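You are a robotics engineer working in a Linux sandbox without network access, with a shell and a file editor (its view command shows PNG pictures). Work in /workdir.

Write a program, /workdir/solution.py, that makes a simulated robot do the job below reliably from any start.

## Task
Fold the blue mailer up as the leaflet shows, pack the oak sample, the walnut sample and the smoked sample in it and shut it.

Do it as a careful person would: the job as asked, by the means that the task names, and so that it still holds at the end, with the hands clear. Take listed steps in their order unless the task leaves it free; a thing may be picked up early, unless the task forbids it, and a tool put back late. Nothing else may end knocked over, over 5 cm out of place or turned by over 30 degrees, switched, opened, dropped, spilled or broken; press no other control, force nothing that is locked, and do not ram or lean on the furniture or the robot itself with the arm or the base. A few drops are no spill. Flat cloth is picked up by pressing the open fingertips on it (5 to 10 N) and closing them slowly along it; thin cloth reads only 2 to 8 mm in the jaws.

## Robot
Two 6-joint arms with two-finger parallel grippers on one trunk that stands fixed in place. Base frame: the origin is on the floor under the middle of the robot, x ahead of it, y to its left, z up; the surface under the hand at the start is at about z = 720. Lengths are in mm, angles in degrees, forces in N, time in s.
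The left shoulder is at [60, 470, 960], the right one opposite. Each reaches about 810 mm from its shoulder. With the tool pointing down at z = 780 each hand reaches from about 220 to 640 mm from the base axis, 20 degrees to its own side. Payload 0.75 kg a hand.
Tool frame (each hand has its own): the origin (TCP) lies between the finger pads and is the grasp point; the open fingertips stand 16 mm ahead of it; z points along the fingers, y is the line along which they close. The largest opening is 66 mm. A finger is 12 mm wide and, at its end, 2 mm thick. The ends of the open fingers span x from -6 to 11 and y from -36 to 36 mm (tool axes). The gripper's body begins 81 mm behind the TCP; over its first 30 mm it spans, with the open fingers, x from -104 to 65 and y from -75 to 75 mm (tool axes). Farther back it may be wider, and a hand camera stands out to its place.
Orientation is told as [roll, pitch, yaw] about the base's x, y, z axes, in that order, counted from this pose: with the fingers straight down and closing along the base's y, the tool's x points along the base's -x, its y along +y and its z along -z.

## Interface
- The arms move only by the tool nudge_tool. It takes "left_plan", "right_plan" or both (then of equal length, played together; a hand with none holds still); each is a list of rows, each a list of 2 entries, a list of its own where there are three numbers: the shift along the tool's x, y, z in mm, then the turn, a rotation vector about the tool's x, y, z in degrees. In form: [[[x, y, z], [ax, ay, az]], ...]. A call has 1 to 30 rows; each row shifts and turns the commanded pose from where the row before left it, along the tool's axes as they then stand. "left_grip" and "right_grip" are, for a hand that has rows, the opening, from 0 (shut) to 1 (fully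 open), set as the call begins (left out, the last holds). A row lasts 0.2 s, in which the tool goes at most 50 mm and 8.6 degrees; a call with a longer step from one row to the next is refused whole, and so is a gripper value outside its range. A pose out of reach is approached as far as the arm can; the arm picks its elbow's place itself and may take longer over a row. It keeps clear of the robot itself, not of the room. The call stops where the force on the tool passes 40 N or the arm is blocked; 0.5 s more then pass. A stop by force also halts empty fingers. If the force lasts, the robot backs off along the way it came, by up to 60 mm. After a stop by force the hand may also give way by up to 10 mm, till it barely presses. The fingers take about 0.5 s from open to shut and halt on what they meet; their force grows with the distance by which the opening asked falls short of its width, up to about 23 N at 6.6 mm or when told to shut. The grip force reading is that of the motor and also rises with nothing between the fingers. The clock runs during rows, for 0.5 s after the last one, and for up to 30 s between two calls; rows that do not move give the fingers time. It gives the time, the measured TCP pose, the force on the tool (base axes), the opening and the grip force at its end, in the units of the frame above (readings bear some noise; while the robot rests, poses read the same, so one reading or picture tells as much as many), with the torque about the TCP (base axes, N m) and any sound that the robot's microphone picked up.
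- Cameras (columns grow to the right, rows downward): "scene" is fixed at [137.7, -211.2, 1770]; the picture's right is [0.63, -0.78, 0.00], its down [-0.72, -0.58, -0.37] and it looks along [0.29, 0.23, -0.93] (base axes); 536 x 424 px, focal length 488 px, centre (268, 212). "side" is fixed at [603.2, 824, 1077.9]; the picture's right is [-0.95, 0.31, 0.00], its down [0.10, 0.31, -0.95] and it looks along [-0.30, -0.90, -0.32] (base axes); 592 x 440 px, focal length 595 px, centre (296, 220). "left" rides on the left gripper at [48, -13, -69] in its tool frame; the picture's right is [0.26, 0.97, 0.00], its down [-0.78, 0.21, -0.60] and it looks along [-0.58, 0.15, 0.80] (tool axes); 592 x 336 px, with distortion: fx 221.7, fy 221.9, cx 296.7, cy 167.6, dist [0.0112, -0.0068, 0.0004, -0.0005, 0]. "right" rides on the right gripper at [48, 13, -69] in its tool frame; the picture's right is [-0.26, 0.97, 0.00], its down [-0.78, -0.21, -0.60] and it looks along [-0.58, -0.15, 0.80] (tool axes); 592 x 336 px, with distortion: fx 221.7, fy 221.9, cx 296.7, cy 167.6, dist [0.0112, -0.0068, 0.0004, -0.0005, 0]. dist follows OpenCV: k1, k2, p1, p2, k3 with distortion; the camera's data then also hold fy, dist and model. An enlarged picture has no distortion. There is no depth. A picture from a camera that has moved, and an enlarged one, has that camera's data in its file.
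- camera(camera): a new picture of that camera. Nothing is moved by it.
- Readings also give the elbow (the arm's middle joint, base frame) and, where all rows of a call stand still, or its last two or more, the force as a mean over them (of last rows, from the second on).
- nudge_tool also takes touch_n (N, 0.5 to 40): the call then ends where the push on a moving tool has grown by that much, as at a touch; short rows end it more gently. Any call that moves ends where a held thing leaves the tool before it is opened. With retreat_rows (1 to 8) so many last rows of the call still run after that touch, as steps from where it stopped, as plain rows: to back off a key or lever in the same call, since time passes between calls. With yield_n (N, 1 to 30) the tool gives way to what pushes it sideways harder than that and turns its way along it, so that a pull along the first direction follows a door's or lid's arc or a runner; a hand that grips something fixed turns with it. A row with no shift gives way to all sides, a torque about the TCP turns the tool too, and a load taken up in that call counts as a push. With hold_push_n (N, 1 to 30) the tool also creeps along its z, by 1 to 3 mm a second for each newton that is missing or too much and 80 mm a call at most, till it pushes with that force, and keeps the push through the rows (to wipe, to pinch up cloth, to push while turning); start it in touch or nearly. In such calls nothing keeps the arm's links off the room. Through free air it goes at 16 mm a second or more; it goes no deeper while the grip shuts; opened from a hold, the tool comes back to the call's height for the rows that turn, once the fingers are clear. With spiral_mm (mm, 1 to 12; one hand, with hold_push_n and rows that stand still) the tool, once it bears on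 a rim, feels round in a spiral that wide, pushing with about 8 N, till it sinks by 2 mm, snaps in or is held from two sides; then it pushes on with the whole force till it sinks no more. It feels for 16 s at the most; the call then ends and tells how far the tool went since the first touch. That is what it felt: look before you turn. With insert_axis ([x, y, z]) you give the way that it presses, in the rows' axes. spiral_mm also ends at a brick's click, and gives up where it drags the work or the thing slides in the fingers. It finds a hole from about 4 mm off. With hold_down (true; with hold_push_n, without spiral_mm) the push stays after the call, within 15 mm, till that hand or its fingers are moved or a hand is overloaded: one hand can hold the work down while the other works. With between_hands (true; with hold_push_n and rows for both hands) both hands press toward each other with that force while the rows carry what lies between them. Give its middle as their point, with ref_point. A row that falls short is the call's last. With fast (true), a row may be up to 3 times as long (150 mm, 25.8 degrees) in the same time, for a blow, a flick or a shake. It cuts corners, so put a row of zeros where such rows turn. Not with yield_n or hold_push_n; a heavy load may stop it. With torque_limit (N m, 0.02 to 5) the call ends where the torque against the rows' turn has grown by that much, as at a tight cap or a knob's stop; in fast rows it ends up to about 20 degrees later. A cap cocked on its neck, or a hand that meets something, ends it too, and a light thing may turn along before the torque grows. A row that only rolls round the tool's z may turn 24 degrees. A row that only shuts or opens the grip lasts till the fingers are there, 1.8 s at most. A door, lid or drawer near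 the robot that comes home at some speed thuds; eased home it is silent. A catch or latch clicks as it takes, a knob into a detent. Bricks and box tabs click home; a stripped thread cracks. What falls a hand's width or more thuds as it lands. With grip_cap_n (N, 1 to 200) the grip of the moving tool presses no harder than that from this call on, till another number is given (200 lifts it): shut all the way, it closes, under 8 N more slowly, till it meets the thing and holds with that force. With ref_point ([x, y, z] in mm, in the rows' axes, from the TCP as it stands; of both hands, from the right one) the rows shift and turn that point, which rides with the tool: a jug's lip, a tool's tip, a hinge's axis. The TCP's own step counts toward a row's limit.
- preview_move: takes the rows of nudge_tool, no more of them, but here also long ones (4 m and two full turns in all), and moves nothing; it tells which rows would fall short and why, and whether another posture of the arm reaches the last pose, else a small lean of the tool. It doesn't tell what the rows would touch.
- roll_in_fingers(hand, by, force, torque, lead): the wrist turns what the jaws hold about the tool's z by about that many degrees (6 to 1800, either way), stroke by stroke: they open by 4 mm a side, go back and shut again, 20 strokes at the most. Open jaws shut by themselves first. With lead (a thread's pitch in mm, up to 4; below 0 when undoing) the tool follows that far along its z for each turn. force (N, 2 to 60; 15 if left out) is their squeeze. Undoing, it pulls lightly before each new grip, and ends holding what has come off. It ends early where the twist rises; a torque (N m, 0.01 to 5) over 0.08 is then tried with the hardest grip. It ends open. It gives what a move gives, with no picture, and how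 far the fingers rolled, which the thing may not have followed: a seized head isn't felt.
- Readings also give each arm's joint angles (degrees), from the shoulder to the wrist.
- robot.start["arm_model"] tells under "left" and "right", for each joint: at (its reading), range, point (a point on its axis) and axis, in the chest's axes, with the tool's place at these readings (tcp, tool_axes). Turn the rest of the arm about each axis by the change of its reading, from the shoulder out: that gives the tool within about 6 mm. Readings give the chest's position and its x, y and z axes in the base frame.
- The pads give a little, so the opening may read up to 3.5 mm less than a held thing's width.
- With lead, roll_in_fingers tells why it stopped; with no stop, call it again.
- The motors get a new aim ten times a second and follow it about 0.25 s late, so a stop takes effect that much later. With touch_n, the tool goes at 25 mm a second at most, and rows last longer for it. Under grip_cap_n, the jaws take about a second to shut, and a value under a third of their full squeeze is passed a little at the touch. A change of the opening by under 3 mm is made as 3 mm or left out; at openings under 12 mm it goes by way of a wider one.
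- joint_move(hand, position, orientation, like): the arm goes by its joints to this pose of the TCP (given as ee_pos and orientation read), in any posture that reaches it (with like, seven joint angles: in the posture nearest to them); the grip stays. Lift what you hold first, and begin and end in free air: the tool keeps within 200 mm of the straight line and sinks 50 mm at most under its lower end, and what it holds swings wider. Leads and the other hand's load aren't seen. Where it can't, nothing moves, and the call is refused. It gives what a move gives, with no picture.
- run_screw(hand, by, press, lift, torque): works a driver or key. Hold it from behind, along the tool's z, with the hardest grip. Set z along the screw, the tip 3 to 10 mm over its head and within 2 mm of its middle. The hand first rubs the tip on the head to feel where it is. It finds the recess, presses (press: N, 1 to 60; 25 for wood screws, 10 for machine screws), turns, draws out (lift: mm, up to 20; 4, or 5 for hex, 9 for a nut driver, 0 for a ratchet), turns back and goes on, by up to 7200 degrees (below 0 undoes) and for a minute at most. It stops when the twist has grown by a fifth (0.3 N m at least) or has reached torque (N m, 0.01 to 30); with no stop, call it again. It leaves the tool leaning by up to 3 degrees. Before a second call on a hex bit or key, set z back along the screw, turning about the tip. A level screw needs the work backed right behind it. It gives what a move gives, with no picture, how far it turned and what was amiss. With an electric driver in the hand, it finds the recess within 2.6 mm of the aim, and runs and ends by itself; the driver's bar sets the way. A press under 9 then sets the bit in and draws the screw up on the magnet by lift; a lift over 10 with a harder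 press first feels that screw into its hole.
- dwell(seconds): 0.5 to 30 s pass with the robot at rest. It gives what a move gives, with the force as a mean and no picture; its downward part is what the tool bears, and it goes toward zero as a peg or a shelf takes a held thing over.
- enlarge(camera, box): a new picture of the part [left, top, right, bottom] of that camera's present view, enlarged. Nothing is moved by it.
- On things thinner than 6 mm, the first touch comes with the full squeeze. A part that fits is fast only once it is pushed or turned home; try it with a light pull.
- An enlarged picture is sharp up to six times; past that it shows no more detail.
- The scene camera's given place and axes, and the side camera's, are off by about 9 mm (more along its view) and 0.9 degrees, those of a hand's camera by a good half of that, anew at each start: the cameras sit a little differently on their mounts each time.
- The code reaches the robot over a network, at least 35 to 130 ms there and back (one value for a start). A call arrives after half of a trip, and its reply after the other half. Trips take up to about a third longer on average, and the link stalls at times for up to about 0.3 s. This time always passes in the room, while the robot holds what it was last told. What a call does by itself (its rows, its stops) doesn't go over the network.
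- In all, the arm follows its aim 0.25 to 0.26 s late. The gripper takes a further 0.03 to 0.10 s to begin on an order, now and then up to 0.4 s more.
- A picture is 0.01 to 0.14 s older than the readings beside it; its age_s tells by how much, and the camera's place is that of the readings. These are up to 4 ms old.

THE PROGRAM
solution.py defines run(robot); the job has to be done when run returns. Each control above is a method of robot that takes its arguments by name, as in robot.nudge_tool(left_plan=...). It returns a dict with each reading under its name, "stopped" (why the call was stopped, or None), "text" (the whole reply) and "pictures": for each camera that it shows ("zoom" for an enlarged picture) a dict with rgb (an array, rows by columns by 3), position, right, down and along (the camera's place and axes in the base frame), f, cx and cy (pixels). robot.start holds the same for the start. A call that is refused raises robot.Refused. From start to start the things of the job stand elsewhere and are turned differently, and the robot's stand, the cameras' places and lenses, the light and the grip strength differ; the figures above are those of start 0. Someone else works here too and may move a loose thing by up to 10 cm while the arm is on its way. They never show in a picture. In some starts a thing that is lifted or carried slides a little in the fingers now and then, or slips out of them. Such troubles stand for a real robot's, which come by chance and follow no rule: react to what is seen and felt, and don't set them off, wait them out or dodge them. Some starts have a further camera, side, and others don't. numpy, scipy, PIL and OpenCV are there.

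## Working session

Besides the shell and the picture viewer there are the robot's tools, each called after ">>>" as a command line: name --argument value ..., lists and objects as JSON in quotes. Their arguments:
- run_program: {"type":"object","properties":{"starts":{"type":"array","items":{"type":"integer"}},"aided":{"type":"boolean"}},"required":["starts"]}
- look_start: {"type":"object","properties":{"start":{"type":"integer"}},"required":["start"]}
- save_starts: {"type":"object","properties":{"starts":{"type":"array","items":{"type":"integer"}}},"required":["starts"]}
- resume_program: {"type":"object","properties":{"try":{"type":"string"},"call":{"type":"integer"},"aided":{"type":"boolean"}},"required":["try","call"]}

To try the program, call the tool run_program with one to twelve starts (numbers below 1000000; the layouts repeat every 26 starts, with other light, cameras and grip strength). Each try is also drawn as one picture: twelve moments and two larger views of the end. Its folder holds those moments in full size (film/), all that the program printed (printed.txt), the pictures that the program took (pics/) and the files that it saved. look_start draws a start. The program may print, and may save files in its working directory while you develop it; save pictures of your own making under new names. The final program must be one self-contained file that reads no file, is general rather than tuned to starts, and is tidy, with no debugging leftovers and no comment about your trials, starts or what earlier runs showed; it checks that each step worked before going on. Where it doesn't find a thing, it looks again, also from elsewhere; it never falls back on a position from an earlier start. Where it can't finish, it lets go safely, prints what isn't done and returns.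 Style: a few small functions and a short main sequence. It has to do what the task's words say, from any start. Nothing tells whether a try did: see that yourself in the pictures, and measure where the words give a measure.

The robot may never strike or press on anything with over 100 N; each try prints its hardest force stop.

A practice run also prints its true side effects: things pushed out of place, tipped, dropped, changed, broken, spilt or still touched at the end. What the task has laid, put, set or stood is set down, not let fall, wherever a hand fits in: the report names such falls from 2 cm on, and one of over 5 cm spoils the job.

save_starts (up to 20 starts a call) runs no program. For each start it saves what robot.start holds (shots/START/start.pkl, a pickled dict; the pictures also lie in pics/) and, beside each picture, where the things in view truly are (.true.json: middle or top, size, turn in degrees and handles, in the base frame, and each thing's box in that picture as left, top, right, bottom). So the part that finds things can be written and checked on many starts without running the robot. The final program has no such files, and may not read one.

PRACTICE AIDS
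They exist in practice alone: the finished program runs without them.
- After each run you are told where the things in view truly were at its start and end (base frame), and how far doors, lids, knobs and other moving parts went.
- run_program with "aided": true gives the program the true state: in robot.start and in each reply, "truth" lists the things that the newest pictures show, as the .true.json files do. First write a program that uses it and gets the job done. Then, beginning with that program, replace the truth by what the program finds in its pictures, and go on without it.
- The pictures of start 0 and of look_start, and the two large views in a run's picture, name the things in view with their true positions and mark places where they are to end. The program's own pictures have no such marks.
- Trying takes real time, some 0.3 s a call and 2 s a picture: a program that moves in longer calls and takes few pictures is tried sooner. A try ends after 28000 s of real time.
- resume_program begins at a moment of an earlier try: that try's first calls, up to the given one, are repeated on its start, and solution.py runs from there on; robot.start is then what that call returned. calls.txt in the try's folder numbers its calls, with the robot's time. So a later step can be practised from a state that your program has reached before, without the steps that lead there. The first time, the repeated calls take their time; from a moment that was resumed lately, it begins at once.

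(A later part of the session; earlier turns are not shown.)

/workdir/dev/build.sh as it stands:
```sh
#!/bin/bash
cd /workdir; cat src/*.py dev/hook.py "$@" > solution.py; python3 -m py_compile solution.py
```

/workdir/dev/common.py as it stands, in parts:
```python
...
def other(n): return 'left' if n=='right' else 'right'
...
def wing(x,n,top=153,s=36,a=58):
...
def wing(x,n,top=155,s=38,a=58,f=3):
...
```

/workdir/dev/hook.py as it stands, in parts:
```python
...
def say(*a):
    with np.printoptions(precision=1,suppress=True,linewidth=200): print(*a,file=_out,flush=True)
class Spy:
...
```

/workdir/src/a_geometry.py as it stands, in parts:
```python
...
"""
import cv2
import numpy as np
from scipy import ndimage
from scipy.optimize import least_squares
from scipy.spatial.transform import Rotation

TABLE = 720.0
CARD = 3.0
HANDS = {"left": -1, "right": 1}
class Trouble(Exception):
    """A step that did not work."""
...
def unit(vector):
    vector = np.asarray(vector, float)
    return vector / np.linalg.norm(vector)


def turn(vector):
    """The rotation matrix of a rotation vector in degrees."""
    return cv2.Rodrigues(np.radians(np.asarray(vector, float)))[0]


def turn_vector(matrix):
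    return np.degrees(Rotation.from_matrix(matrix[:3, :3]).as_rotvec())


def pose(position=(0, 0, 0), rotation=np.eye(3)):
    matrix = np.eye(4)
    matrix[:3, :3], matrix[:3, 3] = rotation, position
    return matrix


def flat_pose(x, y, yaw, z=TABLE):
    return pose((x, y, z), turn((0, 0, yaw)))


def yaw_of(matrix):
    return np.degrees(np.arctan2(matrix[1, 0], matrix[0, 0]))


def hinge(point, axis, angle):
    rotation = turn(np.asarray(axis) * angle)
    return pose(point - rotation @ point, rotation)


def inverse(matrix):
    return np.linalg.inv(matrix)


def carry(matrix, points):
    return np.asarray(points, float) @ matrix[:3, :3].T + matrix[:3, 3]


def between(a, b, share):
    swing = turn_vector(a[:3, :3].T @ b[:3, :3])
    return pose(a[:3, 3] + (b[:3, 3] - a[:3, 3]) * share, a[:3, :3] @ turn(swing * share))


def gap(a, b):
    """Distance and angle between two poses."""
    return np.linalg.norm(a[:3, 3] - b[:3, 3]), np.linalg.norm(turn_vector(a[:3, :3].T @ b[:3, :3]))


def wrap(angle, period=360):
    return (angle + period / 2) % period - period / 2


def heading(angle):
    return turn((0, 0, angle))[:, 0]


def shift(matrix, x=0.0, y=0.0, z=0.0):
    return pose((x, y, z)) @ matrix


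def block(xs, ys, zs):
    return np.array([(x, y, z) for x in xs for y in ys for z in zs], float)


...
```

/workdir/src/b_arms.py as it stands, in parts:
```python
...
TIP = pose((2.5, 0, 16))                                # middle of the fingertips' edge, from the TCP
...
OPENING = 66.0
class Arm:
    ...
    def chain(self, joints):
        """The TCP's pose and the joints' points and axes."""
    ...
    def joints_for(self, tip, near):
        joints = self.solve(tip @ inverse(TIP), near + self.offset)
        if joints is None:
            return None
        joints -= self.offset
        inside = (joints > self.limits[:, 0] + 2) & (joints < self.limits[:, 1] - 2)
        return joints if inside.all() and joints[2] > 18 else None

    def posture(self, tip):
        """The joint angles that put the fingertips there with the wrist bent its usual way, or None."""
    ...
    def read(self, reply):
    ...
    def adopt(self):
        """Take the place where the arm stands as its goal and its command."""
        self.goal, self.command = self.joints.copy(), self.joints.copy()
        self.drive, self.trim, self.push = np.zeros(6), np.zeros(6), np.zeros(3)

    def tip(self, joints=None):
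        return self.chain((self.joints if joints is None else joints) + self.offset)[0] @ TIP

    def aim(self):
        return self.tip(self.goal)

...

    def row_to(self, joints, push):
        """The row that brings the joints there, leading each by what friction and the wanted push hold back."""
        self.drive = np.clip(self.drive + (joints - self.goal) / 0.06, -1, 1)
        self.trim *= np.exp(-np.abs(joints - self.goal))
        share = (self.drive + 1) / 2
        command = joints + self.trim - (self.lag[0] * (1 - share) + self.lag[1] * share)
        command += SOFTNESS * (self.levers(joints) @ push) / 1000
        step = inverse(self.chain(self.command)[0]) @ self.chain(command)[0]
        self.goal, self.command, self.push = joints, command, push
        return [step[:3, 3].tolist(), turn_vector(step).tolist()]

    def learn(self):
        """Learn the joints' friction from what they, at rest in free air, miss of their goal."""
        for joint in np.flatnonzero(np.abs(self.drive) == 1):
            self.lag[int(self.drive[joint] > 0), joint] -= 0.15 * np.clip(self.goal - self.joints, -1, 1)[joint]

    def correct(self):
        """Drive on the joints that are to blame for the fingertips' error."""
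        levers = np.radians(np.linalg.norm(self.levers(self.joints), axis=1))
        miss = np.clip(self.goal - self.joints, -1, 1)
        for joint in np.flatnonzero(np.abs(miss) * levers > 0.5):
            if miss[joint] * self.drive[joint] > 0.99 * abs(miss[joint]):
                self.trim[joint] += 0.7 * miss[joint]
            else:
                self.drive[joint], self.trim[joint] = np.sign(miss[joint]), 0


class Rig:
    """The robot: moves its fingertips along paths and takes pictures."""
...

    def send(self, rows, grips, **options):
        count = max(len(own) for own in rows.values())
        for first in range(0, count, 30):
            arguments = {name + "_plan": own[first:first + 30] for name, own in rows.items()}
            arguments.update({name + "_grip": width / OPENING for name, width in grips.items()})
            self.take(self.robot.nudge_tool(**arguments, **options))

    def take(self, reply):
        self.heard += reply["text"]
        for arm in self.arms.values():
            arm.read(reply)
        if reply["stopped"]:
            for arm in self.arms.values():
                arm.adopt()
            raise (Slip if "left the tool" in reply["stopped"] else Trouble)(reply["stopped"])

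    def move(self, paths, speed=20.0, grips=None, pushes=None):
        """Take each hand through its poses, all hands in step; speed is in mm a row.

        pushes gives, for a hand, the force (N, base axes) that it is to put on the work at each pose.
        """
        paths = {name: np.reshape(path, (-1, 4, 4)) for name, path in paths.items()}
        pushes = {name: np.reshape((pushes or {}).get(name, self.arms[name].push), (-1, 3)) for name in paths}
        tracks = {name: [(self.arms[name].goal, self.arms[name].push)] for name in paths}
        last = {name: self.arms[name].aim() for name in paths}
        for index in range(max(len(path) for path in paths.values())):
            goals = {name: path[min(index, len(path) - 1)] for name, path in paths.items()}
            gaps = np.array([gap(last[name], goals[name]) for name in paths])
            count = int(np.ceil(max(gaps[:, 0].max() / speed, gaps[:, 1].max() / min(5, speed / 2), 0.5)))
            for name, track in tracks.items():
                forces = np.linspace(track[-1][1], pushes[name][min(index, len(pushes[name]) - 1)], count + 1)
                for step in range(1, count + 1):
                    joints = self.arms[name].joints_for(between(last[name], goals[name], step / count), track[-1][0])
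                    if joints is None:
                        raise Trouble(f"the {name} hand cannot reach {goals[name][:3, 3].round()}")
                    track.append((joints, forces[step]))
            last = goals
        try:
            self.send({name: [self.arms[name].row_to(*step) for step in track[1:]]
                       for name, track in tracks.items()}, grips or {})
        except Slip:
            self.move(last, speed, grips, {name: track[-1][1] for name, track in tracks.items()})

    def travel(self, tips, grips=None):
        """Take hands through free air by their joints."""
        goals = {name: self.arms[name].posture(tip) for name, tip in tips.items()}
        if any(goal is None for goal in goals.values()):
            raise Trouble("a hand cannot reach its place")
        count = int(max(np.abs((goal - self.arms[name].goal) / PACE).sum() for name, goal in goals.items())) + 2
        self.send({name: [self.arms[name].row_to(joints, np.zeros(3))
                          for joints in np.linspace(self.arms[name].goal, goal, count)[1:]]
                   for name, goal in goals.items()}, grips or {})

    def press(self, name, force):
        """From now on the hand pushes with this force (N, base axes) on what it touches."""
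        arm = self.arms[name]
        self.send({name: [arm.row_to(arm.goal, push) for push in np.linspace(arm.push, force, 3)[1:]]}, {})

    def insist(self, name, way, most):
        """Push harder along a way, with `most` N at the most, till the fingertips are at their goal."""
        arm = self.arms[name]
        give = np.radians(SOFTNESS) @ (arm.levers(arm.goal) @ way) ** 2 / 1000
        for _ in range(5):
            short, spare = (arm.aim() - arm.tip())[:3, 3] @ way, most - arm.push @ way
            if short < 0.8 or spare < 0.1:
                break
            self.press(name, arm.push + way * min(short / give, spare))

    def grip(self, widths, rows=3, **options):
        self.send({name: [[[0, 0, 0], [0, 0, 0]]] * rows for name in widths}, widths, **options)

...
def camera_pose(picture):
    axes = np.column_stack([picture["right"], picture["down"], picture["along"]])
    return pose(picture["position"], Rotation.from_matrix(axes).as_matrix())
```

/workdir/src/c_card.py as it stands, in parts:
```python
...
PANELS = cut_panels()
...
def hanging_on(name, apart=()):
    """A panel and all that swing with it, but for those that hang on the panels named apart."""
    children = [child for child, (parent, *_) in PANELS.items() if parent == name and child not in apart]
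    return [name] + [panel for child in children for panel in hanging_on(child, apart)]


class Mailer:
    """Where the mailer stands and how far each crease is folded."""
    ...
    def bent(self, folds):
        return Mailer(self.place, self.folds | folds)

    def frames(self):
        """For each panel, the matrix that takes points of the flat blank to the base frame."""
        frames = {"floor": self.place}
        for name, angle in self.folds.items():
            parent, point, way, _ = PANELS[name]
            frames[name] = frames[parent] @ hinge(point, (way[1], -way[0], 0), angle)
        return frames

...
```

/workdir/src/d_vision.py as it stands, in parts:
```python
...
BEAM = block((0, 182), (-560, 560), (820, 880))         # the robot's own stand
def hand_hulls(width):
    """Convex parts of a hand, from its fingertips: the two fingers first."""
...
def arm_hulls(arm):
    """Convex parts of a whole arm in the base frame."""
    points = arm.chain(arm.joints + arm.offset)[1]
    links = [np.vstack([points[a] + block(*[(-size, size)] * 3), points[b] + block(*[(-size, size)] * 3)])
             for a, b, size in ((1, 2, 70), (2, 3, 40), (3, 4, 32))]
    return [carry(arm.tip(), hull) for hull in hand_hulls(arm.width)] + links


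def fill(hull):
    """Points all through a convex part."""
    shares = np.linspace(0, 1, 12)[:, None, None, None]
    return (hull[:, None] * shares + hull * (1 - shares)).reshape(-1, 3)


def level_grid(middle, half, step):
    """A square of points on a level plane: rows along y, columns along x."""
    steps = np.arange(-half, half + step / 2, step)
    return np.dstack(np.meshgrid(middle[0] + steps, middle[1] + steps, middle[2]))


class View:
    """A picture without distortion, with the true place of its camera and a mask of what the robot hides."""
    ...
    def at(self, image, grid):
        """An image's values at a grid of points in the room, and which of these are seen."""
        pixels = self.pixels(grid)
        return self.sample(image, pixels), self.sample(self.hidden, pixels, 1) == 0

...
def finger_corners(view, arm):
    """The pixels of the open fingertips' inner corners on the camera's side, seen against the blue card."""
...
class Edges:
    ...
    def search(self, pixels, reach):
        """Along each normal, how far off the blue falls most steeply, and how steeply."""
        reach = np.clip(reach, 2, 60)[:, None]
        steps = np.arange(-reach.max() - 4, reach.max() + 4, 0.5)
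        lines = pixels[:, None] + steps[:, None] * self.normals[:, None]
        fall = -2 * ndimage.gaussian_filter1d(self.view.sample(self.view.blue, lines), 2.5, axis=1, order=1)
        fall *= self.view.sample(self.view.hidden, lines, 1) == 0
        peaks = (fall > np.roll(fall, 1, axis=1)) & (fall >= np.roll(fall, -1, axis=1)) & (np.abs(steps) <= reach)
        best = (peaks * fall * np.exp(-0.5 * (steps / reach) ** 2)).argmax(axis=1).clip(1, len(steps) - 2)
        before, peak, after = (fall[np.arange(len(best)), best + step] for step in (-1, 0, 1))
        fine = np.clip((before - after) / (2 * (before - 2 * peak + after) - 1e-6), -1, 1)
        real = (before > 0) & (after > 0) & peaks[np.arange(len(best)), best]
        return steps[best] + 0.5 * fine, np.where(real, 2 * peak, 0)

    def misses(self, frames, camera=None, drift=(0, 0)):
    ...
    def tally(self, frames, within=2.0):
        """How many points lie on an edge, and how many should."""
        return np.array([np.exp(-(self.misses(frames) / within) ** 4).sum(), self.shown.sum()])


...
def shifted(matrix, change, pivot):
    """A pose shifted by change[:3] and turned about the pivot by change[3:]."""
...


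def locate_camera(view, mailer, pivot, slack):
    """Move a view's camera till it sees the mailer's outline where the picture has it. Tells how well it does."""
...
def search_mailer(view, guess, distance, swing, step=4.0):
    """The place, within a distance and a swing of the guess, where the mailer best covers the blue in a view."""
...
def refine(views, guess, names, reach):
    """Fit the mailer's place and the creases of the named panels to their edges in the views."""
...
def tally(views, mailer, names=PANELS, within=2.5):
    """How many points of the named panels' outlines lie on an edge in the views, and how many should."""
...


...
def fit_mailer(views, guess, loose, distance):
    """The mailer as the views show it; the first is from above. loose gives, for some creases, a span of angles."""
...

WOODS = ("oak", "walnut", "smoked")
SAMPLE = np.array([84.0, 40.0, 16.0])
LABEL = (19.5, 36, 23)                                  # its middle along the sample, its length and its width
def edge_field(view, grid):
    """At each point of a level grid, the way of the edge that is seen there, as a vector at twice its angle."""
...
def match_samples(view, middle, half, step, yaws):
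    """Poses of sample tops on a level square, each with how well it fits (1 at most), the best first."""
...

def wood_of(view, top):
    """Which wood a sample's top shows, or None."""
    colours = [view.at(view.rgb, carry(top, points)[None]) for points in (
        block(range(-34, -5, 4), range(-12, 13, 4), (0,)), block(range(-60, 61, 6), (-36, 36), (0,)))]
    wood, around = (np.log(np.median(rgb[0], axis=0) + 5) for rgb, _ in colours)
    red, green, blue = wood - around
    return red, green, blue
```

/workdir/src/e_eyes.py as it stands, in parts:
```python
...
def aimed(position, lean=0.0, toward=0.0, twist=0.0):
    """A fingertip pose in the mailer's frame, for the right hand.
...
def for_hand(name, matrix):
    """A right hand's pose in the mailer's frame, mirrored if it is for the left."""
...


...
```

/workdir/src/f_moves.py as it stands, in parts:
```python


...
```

```bash
cd /workdir; python3 - <<'E'
s=open('src/d_vision.py').read()
old=s[s.index('def wood_of'):]
new='''def wood_costs(view, top):
    """How unlike each wood a sample's top looks, against what lies round it."""
    wood, around = (np.log(np.median(view.at(view.rgb, carry(top, points)[None])[0][0], axis=0) + 5) for points in (
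        block(range(-34, -5, 4), range(-12, 13, 4), (0,)), block(range(-60, 61, 6), (-36, 36), (0,))))
    red, green, blue = wood - around
    return np.array([0.5 * np.sum((((green, red - green, green - blue) - np.array(usual)) / spread) ** 2)
                     for usual, spread in WOODS.values()])


def find_samples(views, woods):
    """The tops of those of the named samples that the views show on the table."""
    matches = sorted(((score, top, view) for view in views for y in (-260, 260) for score, top in
                      match_samples(view, (430, y, TABLE + SAMPLE[2]), 260, 2.5, np.arange(0, 360, 7.5))
                      if score > 0.5), key=lambda match: -match[0])
    tops, costs = [], []
    for score, top, view in matches:
        cost = wood_costs(view, top)[[list(WOODS).index(wood) for wood in woods]] - 25 * (score - 0.5)
        if cost.min() < 5 and all(gap(top, other)[0] > 42 for other in tops):
            tops.append(top)
            costs.append(np.minimum(cost, 5))
    pairs = zip(*linear_sum_assignment(np.reshape(costs, (-1, len(woods)))))
    return {woods[column]: tops[row] for row, column in pairs if costs[row][column] < 5}


def measure_sample(view, top, distance):
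    """The exact pose of a sample's top that lies within a distance of the given one, or None."""
    matches = [match for score, match in match_samples(view, top[:3, 3], distance, 2.5, np.arange(0, 360, 7.5))
               if score > 0.5]
    if not matches:
        return None
    rough = min(matches, key=lambda match: gap(match, top)[0])
    fine = match_samples(view, rough[:3, 3], 5, 1.0, yaw_of(rough) + np.arange(-6, 6.1, 1.5))
    return fine[0][1] if fine else rough


def bare_room(views, grid):
    """For each point of a grid on the table, how far round it the views show the table to be bare."""
    bare = np.zeros(grid.shape[:2], bool)
    for view in views:
        field, seen = edge_field(view, grid)
        bare |= ndimage.binary_erosion(seen & (np.linalg.norm(field, axis=2) < 0.5), iterations=3)
    return ndimage.distance_transform_edt(bare) * (grid[0, 1, 0] - grid[0, 0, 0])
'''
s=s.replace(old,new)
s=s.replace('''WOODS = ("oak", "walnut", "smoked")
''','''# Each wood against the table: brightness, red over green and green over blue as logarithms, and their spread.
WOODS = {"oak": ((0.37, 0.07, 0.25), (0.13, 0.1, 0.18)),
         "walnut": ((-0.15, 0.32, 0.22), (0.2, 0.07, 0.09)),
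         "smoked": ((-0.25, 0.12, 0.09), (0.2, 0.045, 0.05))}
''')
open('src/d_vision.py','w').write(s)

s=open('src/a_geometry.py').read()
s=s.replace("import least_squares","import least_squares, linear_sum_assignment")
open('src/a_geometry.py','w').write(s)

s=open('src/b_arms.py').read()
s=s.replace('''    def row_to(self, joints, push):
        """The row that brings''','''    def step_to(self, joints, push):
        """The step that brings''')
s=s.replace("        return [step[:3, 3].tolist(), turn_vector(step).tolist()]\n","        return step\n")
s=s.replace('row_to','step_to')
old=s[s.index('    def send('):s.index('    def take(')]
new='''    def send(self, steps, grips, **options):
        """Play the hands' steps together, as rows that are short enough."""
        rows = {name: [] for name in steps}
        for together in zip(*steps.values()):
            parts = int(np.max([np.divide(gap(np.eye(4), step), (49, 8.4)) for step in together])) + 1
            for name, step in zip(steps, together):
                marks = [between(np.eye(4), step, part / parts) for part in range(parts + 1)]
                rows[name] += [[row[:3, 3].tolist(), turn_vector(row).tolist()]
                               for row in inverse(marks[:-1]) @ marks[1:]]
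        for first in range(0, max(map(len, rows.values())), 30):
            arguments = {name + "_plan": own[first:first + 30] for name, own in rows.items()}
            arguments.update({name + "_grip": width / OPENING for name, width in grips.items()})
            self.take(self.robot.nudge_tool(**arguments, **options))

'''
s=s.replace(old,new)
s=s.replace("self.send({name: [[[0, 0, 0], [0, 0, 0]]] * rows for name in widths}, widths, **options)","self.send({name: [np.eye(4)] * rows for name in widths}, widths, **options)")
open('src/b_arms.py','w').write(s)
E
cat > dev/e26.py <<'E'
def run(robot):
    spy=Spy(robot); rig=Rig(spy); L,R=rig.arms['left'],rig.arms['right']; P=flat_pose(380,0,-90)
    rig.travel({n:P@for_hand(n,aimed((260,-20,160),15)) for n in HANDS},{'left':0})
    rig.move({'left':P@for_hand('left',aimed((100,0,0),20))},20); rig.press('left',np.array((0,0,-15.)))
    say('pressed',L.tip()[:3,3],L.force)
    r=spy.nudge_tool(right_plan=[[[0,0,6],[0,0,0]]]*10,touch_n=0.5); L.read(r); R.read(r); say(r['stopped'],L.tip()[:3,3],L.force)
    if r['stopped']: R.adopt()
    r=spy.dwell(seconds=2); L.read(r); say('dwell',L.tip()[:3,3],L.force)
    rig.move({'left':P@for_hand('left',aimed((100,0,60),20))},20,pushes={'left':(0,0,0)}); say('err',L.tip()[:3,3]-L.aim()[:3,3])
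    rig.move({'left':P@for_hand('left',aimed((100,0,0),20))},20); rig.press('left',np.array((0,0,-15.))); say('pressed',L.tip()[:3,3],L.force)
    rig.move({'right':P@aimed((260,-20,20),15)},20)
    r=spy.nudge_tool(right_plan=[[[0,0,3],[0,0,0]]]*30); L.read(r); R.read(r); say(r['stopped'],L.tip()[:3,3],L.force, R.tip()[:3,3])
    R.adopt()
    rig.move({'left':P@for_hand('left',aimed((100,0,60),20))},20,pushes={'left':(0,0,0)}); say('err',L.tip()[:3,3]-L.aim()[:3,3])
    rig.move({'right':P@aimed((260,-20,80),15)},20); say('err R',R.tip()[:3,3]-R.aim()[:3,3])
E
sed -i '/^def heading/,/^$/d' src/f_moves.py; dev/build.sh dev/e26.py
```

```text
(no output)
```

>>> resume_program --try "009_start25" --call 70

```text
start 25: the program crashed; ended at 71 s after 0 calls; force stops 0; side effects: none; picture: runs/043_start25/film.png
truly, at the start (base frame, mm): blue mailer middle [312.0, -28.0, 721.0], turned -84.0 degrees; oak sample middle [549.0, 376.0, 728.0], turned 162.0 degrees; blue mailer inside top [316.0, -27.0, 723.0], turned -84.0 degrees; walnut sample middle [514.0, 273.0, 728.0], turned 127.0 degrees; smoked sample middle [447.0, -216.0, 728.0], turned -90.0 degrees; blue mailer right outer wall middle [324.0, -146.0, 721.0], turned to -0.0 degrees (shut 90.0, open 0.0); blue mailer back wall middle [393.0, -19.0, 721.0], turned to -0.0 degrees (shut 90.0, open 0.0); blue mailer right back ear middle [403.0, -126.0, 721.0], turned to 0.0 degrees (shut 90.0, open 0.0); blue mailer right wall top middle [327.0, -180.0, 721.0], turned to -0.0 degrees (shut 90.0, open 0.0); blue mailer front wall middle [230.0, -36.0, 721.0], turned to 0.0 degrees (shut 90.0, open 0.0); blue mailer right front ear middle [242.0, -143.0, 721.0], turned to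 -0.0 degrees (shut 90.0, open 0.0); blue mailer right inner wall middle [330.0, -212.0, 721.0], turned to -0.0 degrees (shut 90.0, open 0.0); blue mailer lid middle [473.0, -11.0, 721.0], turned to -0.0 degrees (shut 90.0, open 0.0); blue mailer right lid wing middle [483.0, -110.0, 721.0], turned to 0.0 degrees (shut 90.0, open 0.0); blue mailer left inner wall middle [293.0, 157.0, 721.0], turned to -0.0 degrees (shut 90.0, open 0.0); blue mailer left back ear middle [381.0, 87.0, 721.0], turned to 0.0 degrees (shut 90.0, open 0.0)
truly, at the end (base frame, mm): blue mailer middle [312.0, -28.0, 721.0], turned -84.0 degrees; oak sample middle [549.0, 376.0, 728.0], turned 162.0 degrees; blue mailer inside top [316.0, -27.0, 723.0], turned -84.0 degrees; walnut sample middle [514.0, 273.0, 728.0], turned 127.0 degrees; smoked sample middle [447.0, -216.0, 728.0], turned -90.0 degrees; blue mailer right inner wall middle [330.0, -212.0, 721.0], turned to -0.0 degrees (shut 90.0, open 0.0); blue mailer right wall top middle [327.0, -180.0, 721.0], turned to -0.0 degrees (shut 90.0, open 0.0); blue mailer left inner wall middle [293.0, 157.0, 721.0], turned to -0.0 degrees (shut 90.0, open 0.0); blue mailer right outer wall middle [324.0, -146.0, 721.0], turned to -0.0 degrees (shut 90.0, open 0.0); brass wing nut middle [348.0, 468.0, 730.0], turned -20.0 degrees; blue mailer left wall top middle [296.0, 125.0, 721.0], turned to -0.0 degrees (shut 90.0, open 0.0); blue mailer right front ear middle [242.0, -143.0, 721.0], turned to -0.0 degrees (shut 90.0, open 0.0); steel collar middle [423.0, 470.0, 725.0], turned 180.0 degrees; blue mailer right back ear middle [403.0, -126.0, 721.0], turned to 0.0 degrees (shut 90.0, open 0.0); blue mailer left outer wall middle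 [300.0, 91.0, 721.0], turned to -0.0 degrees (shut 90.0, open 0.0); blue mailer left back ear middle [381.0, 87.0, 721.0], turned to 0.0 degrees (shut 90.0, open 0.0)
truly, parts that move: blue mailer right outer wall turns from 90 (shut) to 0 (open) degrees: -0 at the start, -0 to -0 on the way, -0 at the end; blue mailer back wall turns from 90 (shut) to 0 (open) degrees: -0 at the start, -0 to -0 on the way, -0 at the end; blue mailer right back ear turns from 90 (shut) to 0 (open) degrees: 0 at the start, 0 to 0 on the way, 0 at the end; blue mailer right wall top turns from 90 (shut) to 0 (open) degrees: -0 at the start, -0 to -0 on the way, -0 at the end; blue mailer front wall turns from 90 (shut) to 0 (open) degrees: 0 at the start, 0 to 0 on the way, 0 at the end; blue mailer right front ear turns from 90 (shut) to 0 (open) degrees: -0 at the start, -0 to -0 on the way, -0 at the end; blue mailer right inner wall turns from 90 (shut) to 0 (open) degrees: -0 at the start, -0 to -0 on the way, -0 at the end; blue mailer lid turns from 90 (shut) to 0 (open) degrees: -0 at the start, -0 to -0 on the way, -0 at the end
Traceback (most recent call last):
  File "solution.py", line 911, in run
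    spy=Spy(robot); rig=Rig(spy); L,R=rig.arms['left'],rig.arms['right']; P=flat_pose(380,0,-90)
                        ~~~^^^^^
  File "solution.py", line 228, in __init__
    self.arms = {name: Arm(name, robot.start) for name in HANDS}
                       ~~~^^^^^^^^^^^^^^^^^^^
  File "solution.py", line 127, in __init__
    self.mount = inverse(self.chain(self.joints)[0]) @ camera_pose(start["pictures"][name])
                                                                   ~~~~~~~~~~~~~~~~~^^^^^^
KeyError: 'left'
```

```bash
cd /workdir; sed -i "s|spy=Spy(robot); rig=Rig(spy);|st=pickle.load(open('/workdir/runs/009_start25/ck_cal.pkl','rb')); spy=Spy(robot); spy.start=st['start']; rig=Rig(spy); [a.__dict__.update(st['arms'][n],push=np.zeros(3)) for n,a in rig.arms.items()];|" dev/e26.py; dev/build.sh dev/e26.py; wc -l solution.py
```

```text
924 solution.py
```

>>> resume_program --try "009_start25" --call 70

```text
start 25: the program ran to its end; ended at 95 s after 12 calls; force stops 1, the hardest at 42 N; side effects: none; picture: runs/044_start25/film.png
truly, at the start (base frame, mm): blue mailer middle [312.0, -28.0, 721.0], turned -84.0 degrees; oak sample middle [549.0, 376.0, 728.0], turned 162.0 degrees; blue mailer inside top [316.0, -27.0, 723.0], turned -84.0 degrees; walnut sample middle [514.0, 273.0, 728.0], turned 127.0 degrees; smoked sample middle [447.0, -216.0, 728.0], turned -90.0 degrees; blue mailer right outer wall middle [324.0, -146.0, 721.0], turned to -0.0 degrees (shut 90.0, open 0.0); blue mailer back wall middle [393.0, -19.0, 721.0], turned to -0.0 degrees (shut 90.0, open 0.0); blue mailer right back ear middle [403.0, -126.0, 721.0], turned to 0.0 degrees (shut 90.0, open 0.0); blue mailer right wall top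 middle [327.0, -180.0, 721.0], turned to -0.0 degrees (shut 90.0, open 0.0); blue mailer front wall middle [230.0, -36.0, 721.0], turned to 0.0 degrees (shut 90.0, open 0.0); blue mailer right front ear middle [242.0, -143.0, 721.0], turned to -0.0 degrees (shut 90.0, open 0.0); blue mailer right inner wall middle [330.0, -212.0, 721.0], turned to -0.0 degrees (shut 90.0, open 0.0); blue mailer lid middle [473.0, -11.0, 721.0], turned to -0.0 degrees (shut 90.0, open 0.0); blue mailer right lid wing middle [483.0, -110.0, 721.0], turned to 0.0 degrees (shut 90.0, open 0.0); blue mailer left inner wall middle [293.0, 157.0, 721.0], turned to -0.0 degrees (shut 90.0, open 0.0); blue mailer left back ear middle [381.0, 87.0, 721.0], turned to 0.0 degrees (shut 90.0, open 0.0)
truly, at the end (base frame, mm): blue mailer middle [313.0, -33.0, 722.0], turned -85.0 degrees; oak sample middle [549.0, 376.0, 728.0], turned 162.0 degrees; blue mailer inside top [317.0, -32.0, 723.0], turned -85.0 degrees; walnut sample middle [514.0, 273.0, 728.0], turned 127.0 degrees; smoked sample middle [447.0, -216.0, 728.0], turned -90.0 degrees; blue mailer right inner wall middle [330.0, -218.0, 722.0], turned to -0.0 degrees (shut 90.0, open 0.0); blue mailer left back ear middle [384.0, 82.0, 722.0], turned to -0.0 degrees (shut 90.0, open 0.0); blue mailer right wall top middle [327.0, -185.0, 722.0], turned to -0.0 degrees (shut 90.0, open 0.0); blue mailer left lid wing middle [466.0, 81.0, 722.0], turned to 0.0 degrees (shut 90.0, open 0.0); blue mailer left outer wall middle [303.0, 86.0, 722.0], turned to -0.0 degrees (shut 90.0, open 0.0); blue mailer left wall top middle [299.0, 120.0, 722.0], turned to -0.0 degrees (shut 90.0, open 0.0); blue mailer right outer wall middle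 [324.0, -151.0, 722.0], turned to 0.0 degrees (shut 90.0, open 0.0); blue mailer back wall middle [395.0, -25.0, 722.0], turned to 0.1 degrees (shut 90.0, open 0.0); blue mailer left inner wall middle [296.0, 153.0, 722.0], turned to -0.0 degrees (shut 90.0, open 0.0); blue mailer right back ear middle [404.0, -132.0, 722.0], turned to 0.1 degrees (shut 90.0, open 0.0); blue mailer lid middle [475.0, -18.0, 722.0], turned to 0.0 degrees (shut 90.0, open 0.0)
truly, parts that move: blue mailer right outer wall turns from 90 (shut) to 0 (open) degrees: -0 at the start, -0 to -0 on the way, 0 at the end; blue mailer back wall turns from 90 (shut) to 0 (open) degrees: -0 at the start, -0 to 0.1 on the way, 0.1 at the end; blue mailer right back ear turns from 90 (shut) to 0 (open) degrees: 0 at the start, 0 to 0.1 on the way, 0.1 at the end; blue mailer right wall top turns from 90 (shut) to 0 (open) degrees: -0 at the start, -0 to -0 on the way, -0 at the end; blue mailer front wall turns from 90 (shut) to 0 (open) degrees: 0 at the start, 0 to 0 on the way, -0 at the end; blue mailer right front ear turns from 90 (shut) to 0 (open) degrees: -0 at the start, -0 to -0 on the way, 0 at the end; blue mailer right inner wall turns from 90 (shut) to 0 (open) degrees: -0 at the start, -0 to -0 on the way, -0 at the end; blue mailer lid turns from 90 (shut) to 0 (open) degrees: -0 at the start, -0 to -0 on the way, 0 at the end
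```

```bash
cd /workdir; cat runs/$(ls runs|tail -1)/log.txt
```

```text
pressed [380.7  99.7 724.9] [-7.   9.7 31.1]
   #4 stopped in row 2 (right hand): the force on the tool changed by as much as was asked; the commanded pose now lies on the row's line, as far along as the tool got
stopped in row 2 (right hand): the force on the tool changed by as much as was asked; the commanded pose now lies on the row's line, as far along as the tool got [380.5  99.6 725.3] [-0.2  0.3  3.4]
dwell [380.8  99.4 725.8] [ 0.4 -0.2  1.8]
err [ 9.8 -9.7 31.8]
pressed [385.8  96.3 730.4] [0.9 0.6 3.3]
   #10 stops so far: 1, the hardest at 42 N stopped in row 11 (right hand): the force on the tool passed its limit at 42 N (the readings are from after the stop); the commanded pose is now the measured one
stopped in row 11 (right hand): the force on the tool passed its limit at 42 N (the readings are from after the stop); the commanded pose is now the measured one [384.4  96.9 729.3] [ 0.9 -0.7  0.6] [ 359.9 -258.5  722.9]
   #11 stops so far: 1, the hardest at 42 N
err [ 12.8 -13.5  37.8]
   #12 stops so far: 1, the hardest at 42 N
err R [-0.6 -1.5  0.7]
```

```bash
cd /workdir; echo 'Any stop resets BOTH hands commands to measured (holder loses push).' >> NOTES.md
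python3 - <<'E'
s=open('src/b_arms.py').read()
old=s[s.index('    def move(self'):s.index('    def travel(')]
new='''    def move(self, paths, speed=20.0, grips=None, pushes=None):
        """Take each hand through its poses, all hands in step; speed is in mm a row.

        pushes gives, for a hand, the force (N, base axes) that it is to put on the work at each pose.
        """
        paths = {name: np.reshape(path, (-1, 4, 4)) for name, path in paths.items()}
        pushes = {name: np.reshape((pushes or {}).get(name, arm.push), (-1, 3)) for name, arm in self.arms.items()}
        tracks = {name: [(self.arms[name].goal, self.arms[name].push)] for name in paths}
        last = {name: arm.aim() for name, arm in self.arms.items()}
        for index in range(max(len(path) for path in paths.values())):
            goals = {name: path[min(index, len(path) - 1)] for name, path in paths.items()}
            gaps = np.array([gap(last[name], goals[name]) for name in paths])
            count = int(np.ceil(max(gaps[:, 0].max() / speed, gaps[:, 1].max() / min(5, speed / 2), 0.5)))
            for name, track in tracks.items():
                forces = np.linspace(track[-1][1], pushes[name][min(index, len(pushes[name]) - 1)], count + 1)
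                for step in range(1, count + 1):
                    joints = self.arms[name].joints_for(between(last[name], goals[name], step / count), track[-1][0])
                    if joints is None:
                        raise Trouble(f"the {name} hand cannot reach {goals[name][:3, 3].round()}")
                    track.append((joints, forces[step]))
            last |= goals
        try:
            self.send({name: [self.arms[name].step_to(*step) for step in track[1:]]
                       for name, track in tracks.items()}, grips or {})
        except Slip:
            self.move(last, speed, grips, {name: push[-1] for name, push in pushes.items()})

'''
s=s.replace(old,new)
old=s[s.index('    def press(self'):s.index('    def insist(')]
new='''    def press(self, name, force):
        """From now on the hand pushes with this force (N, base axes) on what it touches."""
        arm = self.arms[name]
        self.move({name: [arm.aim()] * 2}, pushes={name: [(arm.push + force) / 2, force]})

'''
s=s.replace(old,new)
old=s[s.index('    def learn(self'):s.index('    def correct(')]
new=old+'''    def resync(self):
        """If the arm, at rest in free air, stands far off its goal, its command is not what it was taken for."""
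        if np.abs(self.goal - self.joints).max() > 1.5:
            self.command = self.command + self.joints - self.goal
            self.goal = self.joints.copy()

'''
s=s.replace(old,new)
open('src/b_arms.py','w').write(s)
E
cat > src/e_eyes.py <<'E'

# ---------------------------------------------------------------- knowing where things are

class Eyes:
    """Calibrates the arms and cameras on the mailer, and keeps track of it."""

    def __init__(self, rig):
        self.rig = rig
        picture = rig.robot.start["pictures"]["scene"]
        self.scene = View(picture, camera_pose(picture))
        self.mailer = Mailer(flat_pose(350, 0, -90))
        self.sightings = []

    def view(self, camera, box=None):
        picture = self.rig.picture(camera, box)
        arms = self.rig.arms
        hulls = [BEAM] + [hull for arm in arms.values() if arm.name != camera for hull in arm_hulls(arm)]
        if camera == "scene":
            return View(picture, self.scene.camera, hulls, margin=int(picture["f"] / 90))
        arm = arms[camera]
        return View(picture, arm.tip() @ inverse(TIP) @ arm.mount, hulls + arm_hulls(arm)[:2])

    def overview(self, mailers, margin):
        """The scene camera's view, enlarged round the given mailers and a margin."""
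        corners = np.vstack([corners for mailer in mailers for corners in mailer.corners()])
        pixels = self.scene.pixels(corners[:, None] + block(*[(-margin, margin)] * 2, (0,))).reshape(-1, 2)
        box = np.clip([pixels.min(axis=0), pixels.max(axis=0)], 0, self.scene.blue.shape[::-1])
        return self.view("scene", box.ravel().round())

    def find_blank(self):
        """Search the whole table for the flat blank. Gives the view that shows it, or None."""
        view = self.view("scene")
        rough = search_mailer(view, Mailer(flat_pose(350, 0, -90)), 360, 180)
        self.mailer = Mailer(refine([view], rough, list(PANELS), 12).place)
        matched, shown = tally([view], self.mailer, within=5)
        return view if matched > max(60, 0.6 * shown) else None

    def find_fingertips(self, name):
        """Measure where the open fingertips stand before the hand's camera."""
        arm = self.rig.arms[name]
        view = self.view(name, (166, 36, 426, 186))
        pixels = finger_corners(view, arm)
        corners = carry(TIP, [(6, side * arm.width / 2, 0) for side in (-1, 1)])
        centre = corners.mean(axis=0)

        def misses(change):
            seen = view.pixels(corners, shifted(arm.mount, change, centre))
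            return np.r_[(seen - pixels).ravel(), change[:3] / 20, change[3:]]

        fit = least_squares(misses, np.zeros(6))
        if np.linalg.norm(fit.x[:3]) > 28 or np.abs(fit.fun).max() > 3:
            return False
        arm.mount = shifted(arm.mount, fit.x, centre)
        self.calibrate()
        return True

    def sight(self, name):
        """Note where a hand truly stands over the flat blank, for the calibration."""
        arm, view, slack = self.rig.arms[name], self.view(name), (5, 2)
        if not any(sighting[0] == name for sighting in self.sightings):
            view.camera = self.mailer.place @ inverse(search_mailer(view, self.mailer, 80, 12).place) @ view.camera
            slack = (12, 4)
        if locate_camera(view, self.mailer, arm.tip()[:3, 3], slack) < 0.7:
            return False
        self.sightings.append((name, arm.joints.copy(), inverse(self.mailer.place) @ view.camera))
        self.calibrate()
        return True

    def calibrate(self):
        """Fit the joints' offsets and the blank's place to all sightings. Tells how far off the fingertips remain."""
        arms, place = self.rig.arms, self.mailer.place
        start = np.array([*place[:2, 3], yaw_of(place)])

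        def misses(x):
            offsets = dict(zip(arms, x[3:].reshape(2, 6)))
            result = [(x[:3] - start) / (8, 8, 2), x[3:] / np.tile((1.5, 0.5, 0.5, 3, 3, 3), 2)]
            for name, joints, seen in self.sightings:
                model = arms[name].chain(joints + offsets[name])[0] @ TIP
                actual = flat_pose(*x[:3]) @ seen @ inverse(arms[name].mount) @ TIP
                result += [(actual[:3, 3] - model[:3, 3]) / 0.7, turn_vector(actual[:3, :3] @ model[:3, :3].T) / 0.5]
            return np.concatenate(result)

        fit = least_squares(misses, np.r_[start, np.ravel([arm.offset for arm in arms.values()])], loss="soft_l1")
        self.mailer.place = flat_pose(*fit.x[:3])
        for arm, offset in zip(arms.values(), fit.x[3:].reshape(2, 6)):
            arm.offset = offset
        return 0.7 * np.linalg.norm(fit.fun[15:].reshape(-1, 6)[:, :3], axis=1)

    def follow(self, views, guess, loose, distance):
        """Take the mailer to be as the views show it, if they show it and its loose creases well."""
        mailer = fit_mailer(views, guess, loose, distance)
        tallies = [tally(views, mailer, hanging_on(name, loose)) for name in loose]
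        matched, shown = tally(views, mailer)
        if matched < max(50, 0.6 * shown) or any(matched < max(6, 0.4 * shown) for matched, shown in tallies):
            return False
        self.mailer = mailer
        return True

E
cat > src/f_moves.py <<'E'

# ---------------------------------------------------------------- a hand at work

BENCH = flat_pose(392, 0, -90)                          # where the mailer stands for most of the work
NEAR = flat_pose(312, -10, -90)                         # where the blank's far edge is in reach
CLOSING = flat_pose(375, -10, -90)                      # where the wings and the lid are in reach
STILL = (0, 0, 0)


def aimed(position, lean=0.0, toward=0.0, twist=0.0):
    """A fingertip pose in the mailer's frame, for the right hand.

    Upright and untwisted, the fingers close along v with the camera on the right. The hand then leans by
    `lean` in the direction `toward` (0: right, 90: toward the lid).
    """
    return pose(position, turn(heading(toward + 90) * lean) @ turn((0, 0, twist)) @ np.diag([1.0, -1, -1]))


def finger(point, out, twist, lean=0.0, tilt=0.0, width=0.0):
    """The right hand's pose that has the finger on the side `out` (a heading) with its tip at the point.

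    The hand leans toward `out`, and tilts toward its camera.
    """
    upright = aimed((0, 0, 0), tilt, twist, twist)
    side = np.sign(upright[:3, 1] @ heading(out))
    corner = 6 * np.clip(tilt / 10, -1, 1)
    return pose(point, turn(heading(out + 90) * lean)) @ upright @ pose((-corner, -side * width / 2, 0))


def swung(panel, point, angle):
    """Where a point of the flat blank gets to when the panel's crease alone is folded."""
    _, pivot, way, _ = PANELS[panel]
    return carry(hinge(pivot, (way[1], -way[0], 0), angle), point)


def cos(angle):
    return np.cos(np.radians(angle))


def sin(angle):
    return np.sin(np.radians(angle))


HOME = aimed((260, -20, 160), 15)
VIEWPOINTS = [HOME, aimed((190, -80, 190), 12, -45, -45), aimed((210, 70, 200), 15, 20, 30)]


class Hand:
    """One hand. Poses and forces are given in the mailer's frame as for the right hand, and mirrored for the left."""

    def __init__(self, name, eyes):
        self.name, self.eyes, self.rig, self.arm = name, eyes, eyes.rig, eyes.rig.arms[name]
        self.other = None

    @property
    def folds(self):
        return self.eyes.mailer.folds

    def frame(self, panel, folds=None):
        """What takes a panel's points from the flat blank to the mailer's frame, with some creases folded anew."""
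        return Mailer(np.eye(4), self.folds | (folds or {})).frames()[panel]

    def mirrored(self, matrix):
        side = HANDS[self.name]
        return np.diag([side, 1, 1, 1]) @ matrix @ np.diag([1, side, 1, 1])

    def placed(self, matrix, place=None):
        return (self.eyes.mailer.place if place is None else place) @ self.mirrored(matrix)

    def force(self, push):
        return (np.array(push, float) * (HANDS[self.name], 1, 1)) @ self.eyes.mailer.place[:3, :3].T

    def at(self):
        return self.mirrored(inverse(self.eyes.mailer.place) @ self.arm.tip())

    def go(self, path, speed=20, push=None, width=None):
        """Go through poses along straight lines."""
        self.rig.move({self.name: self.placed(np.array(path))}, speed, None if width is None else {self.name: width},
                      None if push is None else {self.name: self.force(push)})

    def sweep(self, pose_at, start, end, speed=10, push_at=lambda angle: STILL, step=10):
        """Follow a crease from one angle to another."""
        angles = np.linspace(start, end, int(abs(end - start) / step) + 2)[1:]
        self.go([pose_at(angle) for angle in angles], speed, [push_at(angle) for angle in angles])

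    def fly(self, matrix, width=None, place=None):
        self.rig.travel({self.name: self.placed(matrix, place)}, None if width is None else {self.name: width})

    def press(self, push):
        self.rig.press(self.name, self.force(push))

    def insist(self, way, most):
        self.rig.insist(self.name, self.force(unit(way)), most)

    def grip(self, width, rows=4, **options):
        self.rig.grip({self.name: width}, rows, **options)

    def settle(self, within=1.2):
        self.rig.settle(self.name, within=within)

    def wait(self, seconds=5):
        """Keep still: card takes a fold better the longer it is held."""
        self.rig.take(self.rig.robot.dwell(seconds=seconds))

    def back_off(self, distance, height):
        """Stop pushing, draw back along the fingers and then go up."""
        self.press(STILL)
        drawn = self.arm.aim() @ pose((0, 0, -distance))
        self.rig.move({self.name: [drawn, shift(drawn, z=max(TABLE + height - drawn[2, 3], 0))]}, 12)

    def home(self):
        self.fly(HOME, OPENING, BENCH)
        self.arm.resync()

    def withdraw(self):
        """Let go and get clear, wherever the hand is."""
        self.press(STILL)
        self.grip(min(self.arm.width + 12, OPENING), grip_cap_n=200)
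        self.back_off(70, 90)
        here = self.at()
        if here[0, 3] < 200:
            self.go(shift(here, x=200 - here[0, 3]))
        self.home()

    def look(self, expected=None, spread=20):
        """Find the mailer again; expected gives the angles that some creases should now have."""
        eyes, expected = self.eyes, expected or {}
        guess, views = eyes.mailer.bent(expected), []
        loose = {name: (min(angle, self.folds[name]) - spread, max(angle, self.folds[name]) + spread)
                 for name, angle in expected.items()}
        for viewpoint, distance in zip(VIEWPOINTS, (40, 160, 160)):
            if gap(self.arm.aim(), self.placed(viewpoint, BENCH))[0] > 1 or self.arm.width < OPENING - 3:
                self.fly(viewpoint, OPENING, BENCH)
            views = [eyes.overview([eyes.mailer, guess], distance), eyes.view(self.name)] + views[1:]
            if eyes.follow(views, guess, loose, distance):
                return
        raise Trouble("the mailer cannot be made out")

    def attempt(self, action, *arguments):
        """Do something; if the robot stops over it, get clear. Tells whether it ran through."""
        held = self.other.arm.aim(), self.other.arm.push
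        try:
            action(self, *arguments)
            return True
        except Trouble as trouble:
            print(f"{action.__name__.replace('_', ' ')}: {trouble}")
            self.rig.move({self.other.name: held[0]}, 5, pushes={self.other.name: held[1]})
            self.withdraw()
            return False

    def fold(self, action, expected, least, tries=4):
        """Repeat an action, which is told how often it has failed, till the first expected crease rests folded."""
        crease = next(iter(expected))
        for failures in range(tries):
            if self.folds[crease] < least:
                self.attempt(action, failures)
                self.look(expected)
        if self.folds[crease] < least:
            raise Trouble(f"the {crease} rests at {self.folds[crease]:.0f} degrees")


def both_fly(hands, matrix):
    hands[0].rig.travel({hand.name: hand.placed(matrix, BENCH) for hand in hands},
                        {hand.name: OPENING for hand in hands})


# ---------------------------------------------------------------- calibrating

SIGHTS = [aimed((40, 10, 55), twist=-45), aimed((100, 30, 70)), aimed((110, 30, 70), 30), aimed((150, 20, 70), 45),
          aimed((110, 30, 80), 30, 0, -60), aimed((80, 30, 90), 20, 60, -80), aimed((60, 0, 70), twist=-90),
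          aimed((70, 20, 80), 10, 0, 50)]
ASIDE = aimed((330, -20, 220), 10)


def find_blank(hands):
    """The scene camera's view of the blank, with the arms out of its way."""
    for aside in (ASIDE, aimed((420, -80, 300), 10), aimed((300, 90, 120), 20)):
        both_fly(hands, aside)
        view = hands[0].eyes.find_blank()
        if view:
            return view
    raise Trouble("the blank is not in sight")


def find_fingertips(hand):
    """Show the fingertips to their camera, before the blue of the blank."""
    for spot in ((50, 20, 50), (50, 55, 50), (120, -25, 50), (0, 90, 50), (120, -25, 40), (20, 20, 40)):
        over = aimed(spot, 20 * (spot[0] > 100), 0, -90)
        tip = hand.placed(over)
        if tip[0, 3] > 280 and HANDS[hand.name] * tip[1, 3] < 70 and hand.arm.posture(tip) is not None:
            hand.fly(over)
            if hand.eyes.find_fingertips(hand.name):
                return True
    return False


def sight_blank(hand):
    """Look at the blank from many postures. Tells whether enough of them showed it."""
    x, y = hand.eyes.mailer.place[:2, 3]
    place, seen = flat_pose(np.clip(x + 10, 325, 345), np.clip(y, -45, 45), -90), 0
    for height in (130, 180):
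        hand.fly(aimed((60, 10, height), twist=-45), OPENING, place)
        if hand.eyes.sight(hand.name):
            if find_fingertips(hand):
                for sight in SIGHTS:
                    hand.fly(sight, place=place)
                    hand.settle(3)
                    seen += hand.eyes.sight(hand.name)
            break
    hand.fly(ASIDE, place=BENCH)
    return seen >= 5


def calibrate(left, right):
    """Find out where the fingertips and the cameras truly are, with the flat blank as the gauge."""
    eyes = left.eyes
    for _ in range(4):
        find_blank((left, right))
        first, eyes.sightings = eyes.mailer.place, []
        if sight_blank(left) and sight_blank(right) and np.median(eyes.calibrate()) < 2:
            place = eyes.mailer.place
            view = find_blank((left, right))
            distance, angle = gap(first, eyes.mailer.place)
            if distance < 2.5 and angle < 0.8:
                view.camera = place @ inverse(eyes.mailer.place) @ view.camera
                eyes.mailer, eyes.scene = Mailer(place), view
                view = eyes.overview([eyes.mailer], 30)
                if locate_camera(view, eyes.mailer, place[:3, 3], (10, 1.2)) > 0.6:
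                    eyes.scene.camera = view.camera
                    return
    raise Trouble("the arms cannot be calibrated on the blank")

E
cat > src/g_samples.py <<'E'

# ---------------------------------------------------------------- handling the samples

SURVEYS = [aimed((270, -60, 240), 15, -90, -90), aimed((140, 0, 220), 15, 180, -175), aimed((420, 0, 240), 15)]
BERTHS = [(-25, 1), (25, 1), (0, 2)]                    # in the box: how far to the right, and in which layer
CARRYING = 100                                          # the fingertips' height on the way


def survey(hands, woods):
    """Look over the table till the named samples are seen. Gives their tops and the views."""
    eyes, views = hands[0].eyes, []
    for viewpoint in SURVEYS:
        both_fly(hands, viewpoint)
        views += [eyes.view(camera) for camera in ("scene", *HANDS)]
        tops = find_samples(views, woods)
        if len(tops) == len(woods):
            both_fly(hands, HOME)
            return tops, views
    raise Trouble(f"the {' and the '.join(wood for wood in woods if wood not in tops)} sample cannot be seen")


def grasp(tilt=18, roll=0):
    """The fingertips' pose on a sample, from its top: across it, with the hand leaning away from its camera."""
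    return pose((-2, 0, 4.5 + 20 * sin(abs(roll)) - SAMPLE[2]), turn((roll, 0, 0))) @ aimed((0, 0, 0), tilt, 180)


def within_reach(hand, tip):
    """Whether a hand can come down to a pose without meeting the mailer or the robot's stand."""
    if any(hand.arm.posture(shift(tip, z=height)) is None for height in (0, CARRYING)):
        return False
    body = carry(tip, np.vstack([fill(hull)[::5] for hull in hand_hulls(OPENING)[2:]]))
    card = np.vstack([fill(corners)[::3] for corners in hand.eyes.mailer.corners()])
    return body[:, 0].min() > BEAM[:, 0].max() + 12 and cKDTree(card).query(body)[0].min() > 16


def choose_grasp(hands, top, slants=((18, 0),)):
    """A hand, the sample's top as that hand is to take it, and the grasp; or None if it is out of reach.

    The hand rather leans toward the robot than toward what stands round the work.
    """
    ways = sorted((top, top @ flat_pose(0, 0, 180, 0)), key=lambda way: -way[:2, 0] @ way[:2, 3])
    for slant in slants:
        for hand in sorted(hands, key=lambda hand: HANDS[hand.name] * top[1, 3]):
            for way in ways:
                if HANDS[hand.name] * top[1, 3] < 60 and within_reach(hand, way @ grasp(*slant)):
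                    return hand, way, grasp(*slant)
    return None


ANY_SLANT = [(tilt, roll) for roll in (0, 7, -7, 13, -13) for tilt in (18, 30, 5, 42)]


def check_hold(hand):
    if not 33 < hand.arm.width < 44:
        raise Trouble("the sample is not in the fingers")


def pick(hand, top, grip):
    """Look at a sample from close by, take it and lift it."""
    rig, name = hand.rig, hand.name
    rig.travel({name: shift(top @ grip, z=CARRYING)}, {name: OPENING})
    rig.move({name: shift(top @ grip, z=60)})
    seen = measure_sample(hand.eyes.view(name), top, 25)
    if seen is None or abs(wrap(yaw_of(seen) - yaw_of(top), 180)) > 15:
        raise Trouble("the sample is no longer where it was")
    tip = flat_pose(*seen[:2, 3], yaw_of(top) + wrap(yaw_of(seen) - yaw_of(top), 180), top[2, 3]) @ grip
    rig.move({name: shift(tip, z=22)})
    hand.settle()
    rig.move({name: tip}, 6)
    hand.grip(0, 5)
    check_hold(hand)
    rig.move({name: shift(tip, z=CARRYING)}, 15)
    check_hold(hand)


def set_down(hand, tip):
    """Lower the sample from the carrying height till it rests, and let it go."""
    rig, name = hand.rig, hand.name
    over = pose((*tip[:2, 3], TABLE + CARRYING), tip[:3, :3])
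    rig.move({name: over}, 25)
    check_hold(hand)
    rig.move({name: shift(tip, z=20)}, 12)
    hand.settle()
    check_hold(hand)
    rig.move({name: shift(tip, z=-1.5)}, 4)
    hand.grip(SAMPLE[1] + 7)
    rig.move({name: over}, 12)


def kept_free(place, grid):
    """For each point of a grid, how far it lies outside the room that the blank takes on its way and at work."""
    step, room = grid[0, 1, 0] - grid[0, 0, 0], []
    for start, end, margin in ((place, NEAR, 20), (NEAR, BENCH, 40)):
        free = np.ones(grid.shape[:2], np.uint8)
        for share in np.linspace(0, 1, 12):
            for corners in Mailer(between(start, end, share)).corners():
                cv2.fillPoly(free, [np.round((corners - grid[0, 0])[:, :2] / step).astype(np.int32)], 0)
        room.append(ndimage.distance_transform_edt(free) * step - margin)
    return np.min(room, axis=0)


class Ground:
    """A map of the table that tells where a sample is in the way and where one can be set aside."""

    def __init__(self, views, place):
        self.grid = level_grid((430, 0, TABLE), 600, 2.5)
        self.bare, self.free = bare_room(views, self.grid), kept_free(place, self.grid)

    def least(self, values, points):
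        columns, rows = ((points - self.grid[0, 0])[:, :2] / 2.5).round().astype(int).clip(0, len(self.grid) - 1).T
        return values[rows, columns].min()

    def in_the_way(self, top, margin=0):
        return self.least(self.free, carry(top, block((-42, 0, 42), (-20, 20), (0,)))) < margin

    def spot(self, hand, top, grip):
        """The nearest bare place out of the way where this hand can put the sample and take it again."""
        side = -HANDS[hand.name]
        spots = [flat_pose(x, side * y, side * yaw, top[2, 3]) for x in range(290, 561, 15)
                 for y in range(160, 441, 15) for yaw in (0, 25, -25, 50)]
        fingers = block((-42, -20, 0, 20, 42), (-20, 0, 20), (0,)), block((-10, 10), (-38, 38), (0,))
        for spot in sorted(spots, key=lambda spot: gap(spot, top)[0] + abs(spot[1, 3]) + abs(yaw_of(spot))):
            if (not self.in_the_way(spot, 8) and self.least(self.bare, carry(spot, np.vstack(fingers))) > 14
                    and within_reach(hand, spot @ grip) and within_reach(hand, spot @ grasp())):
                return spot
        raise Trouble("there is no room to set a sample aside")


def set_aside(hand, top, grip, ground):
    spot = ground.spot(hand, top, grip)
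    pick(hand, top, grip)
    hand.rig.travel({hand.name: shift(spot @ grip, z=CARRYING)})
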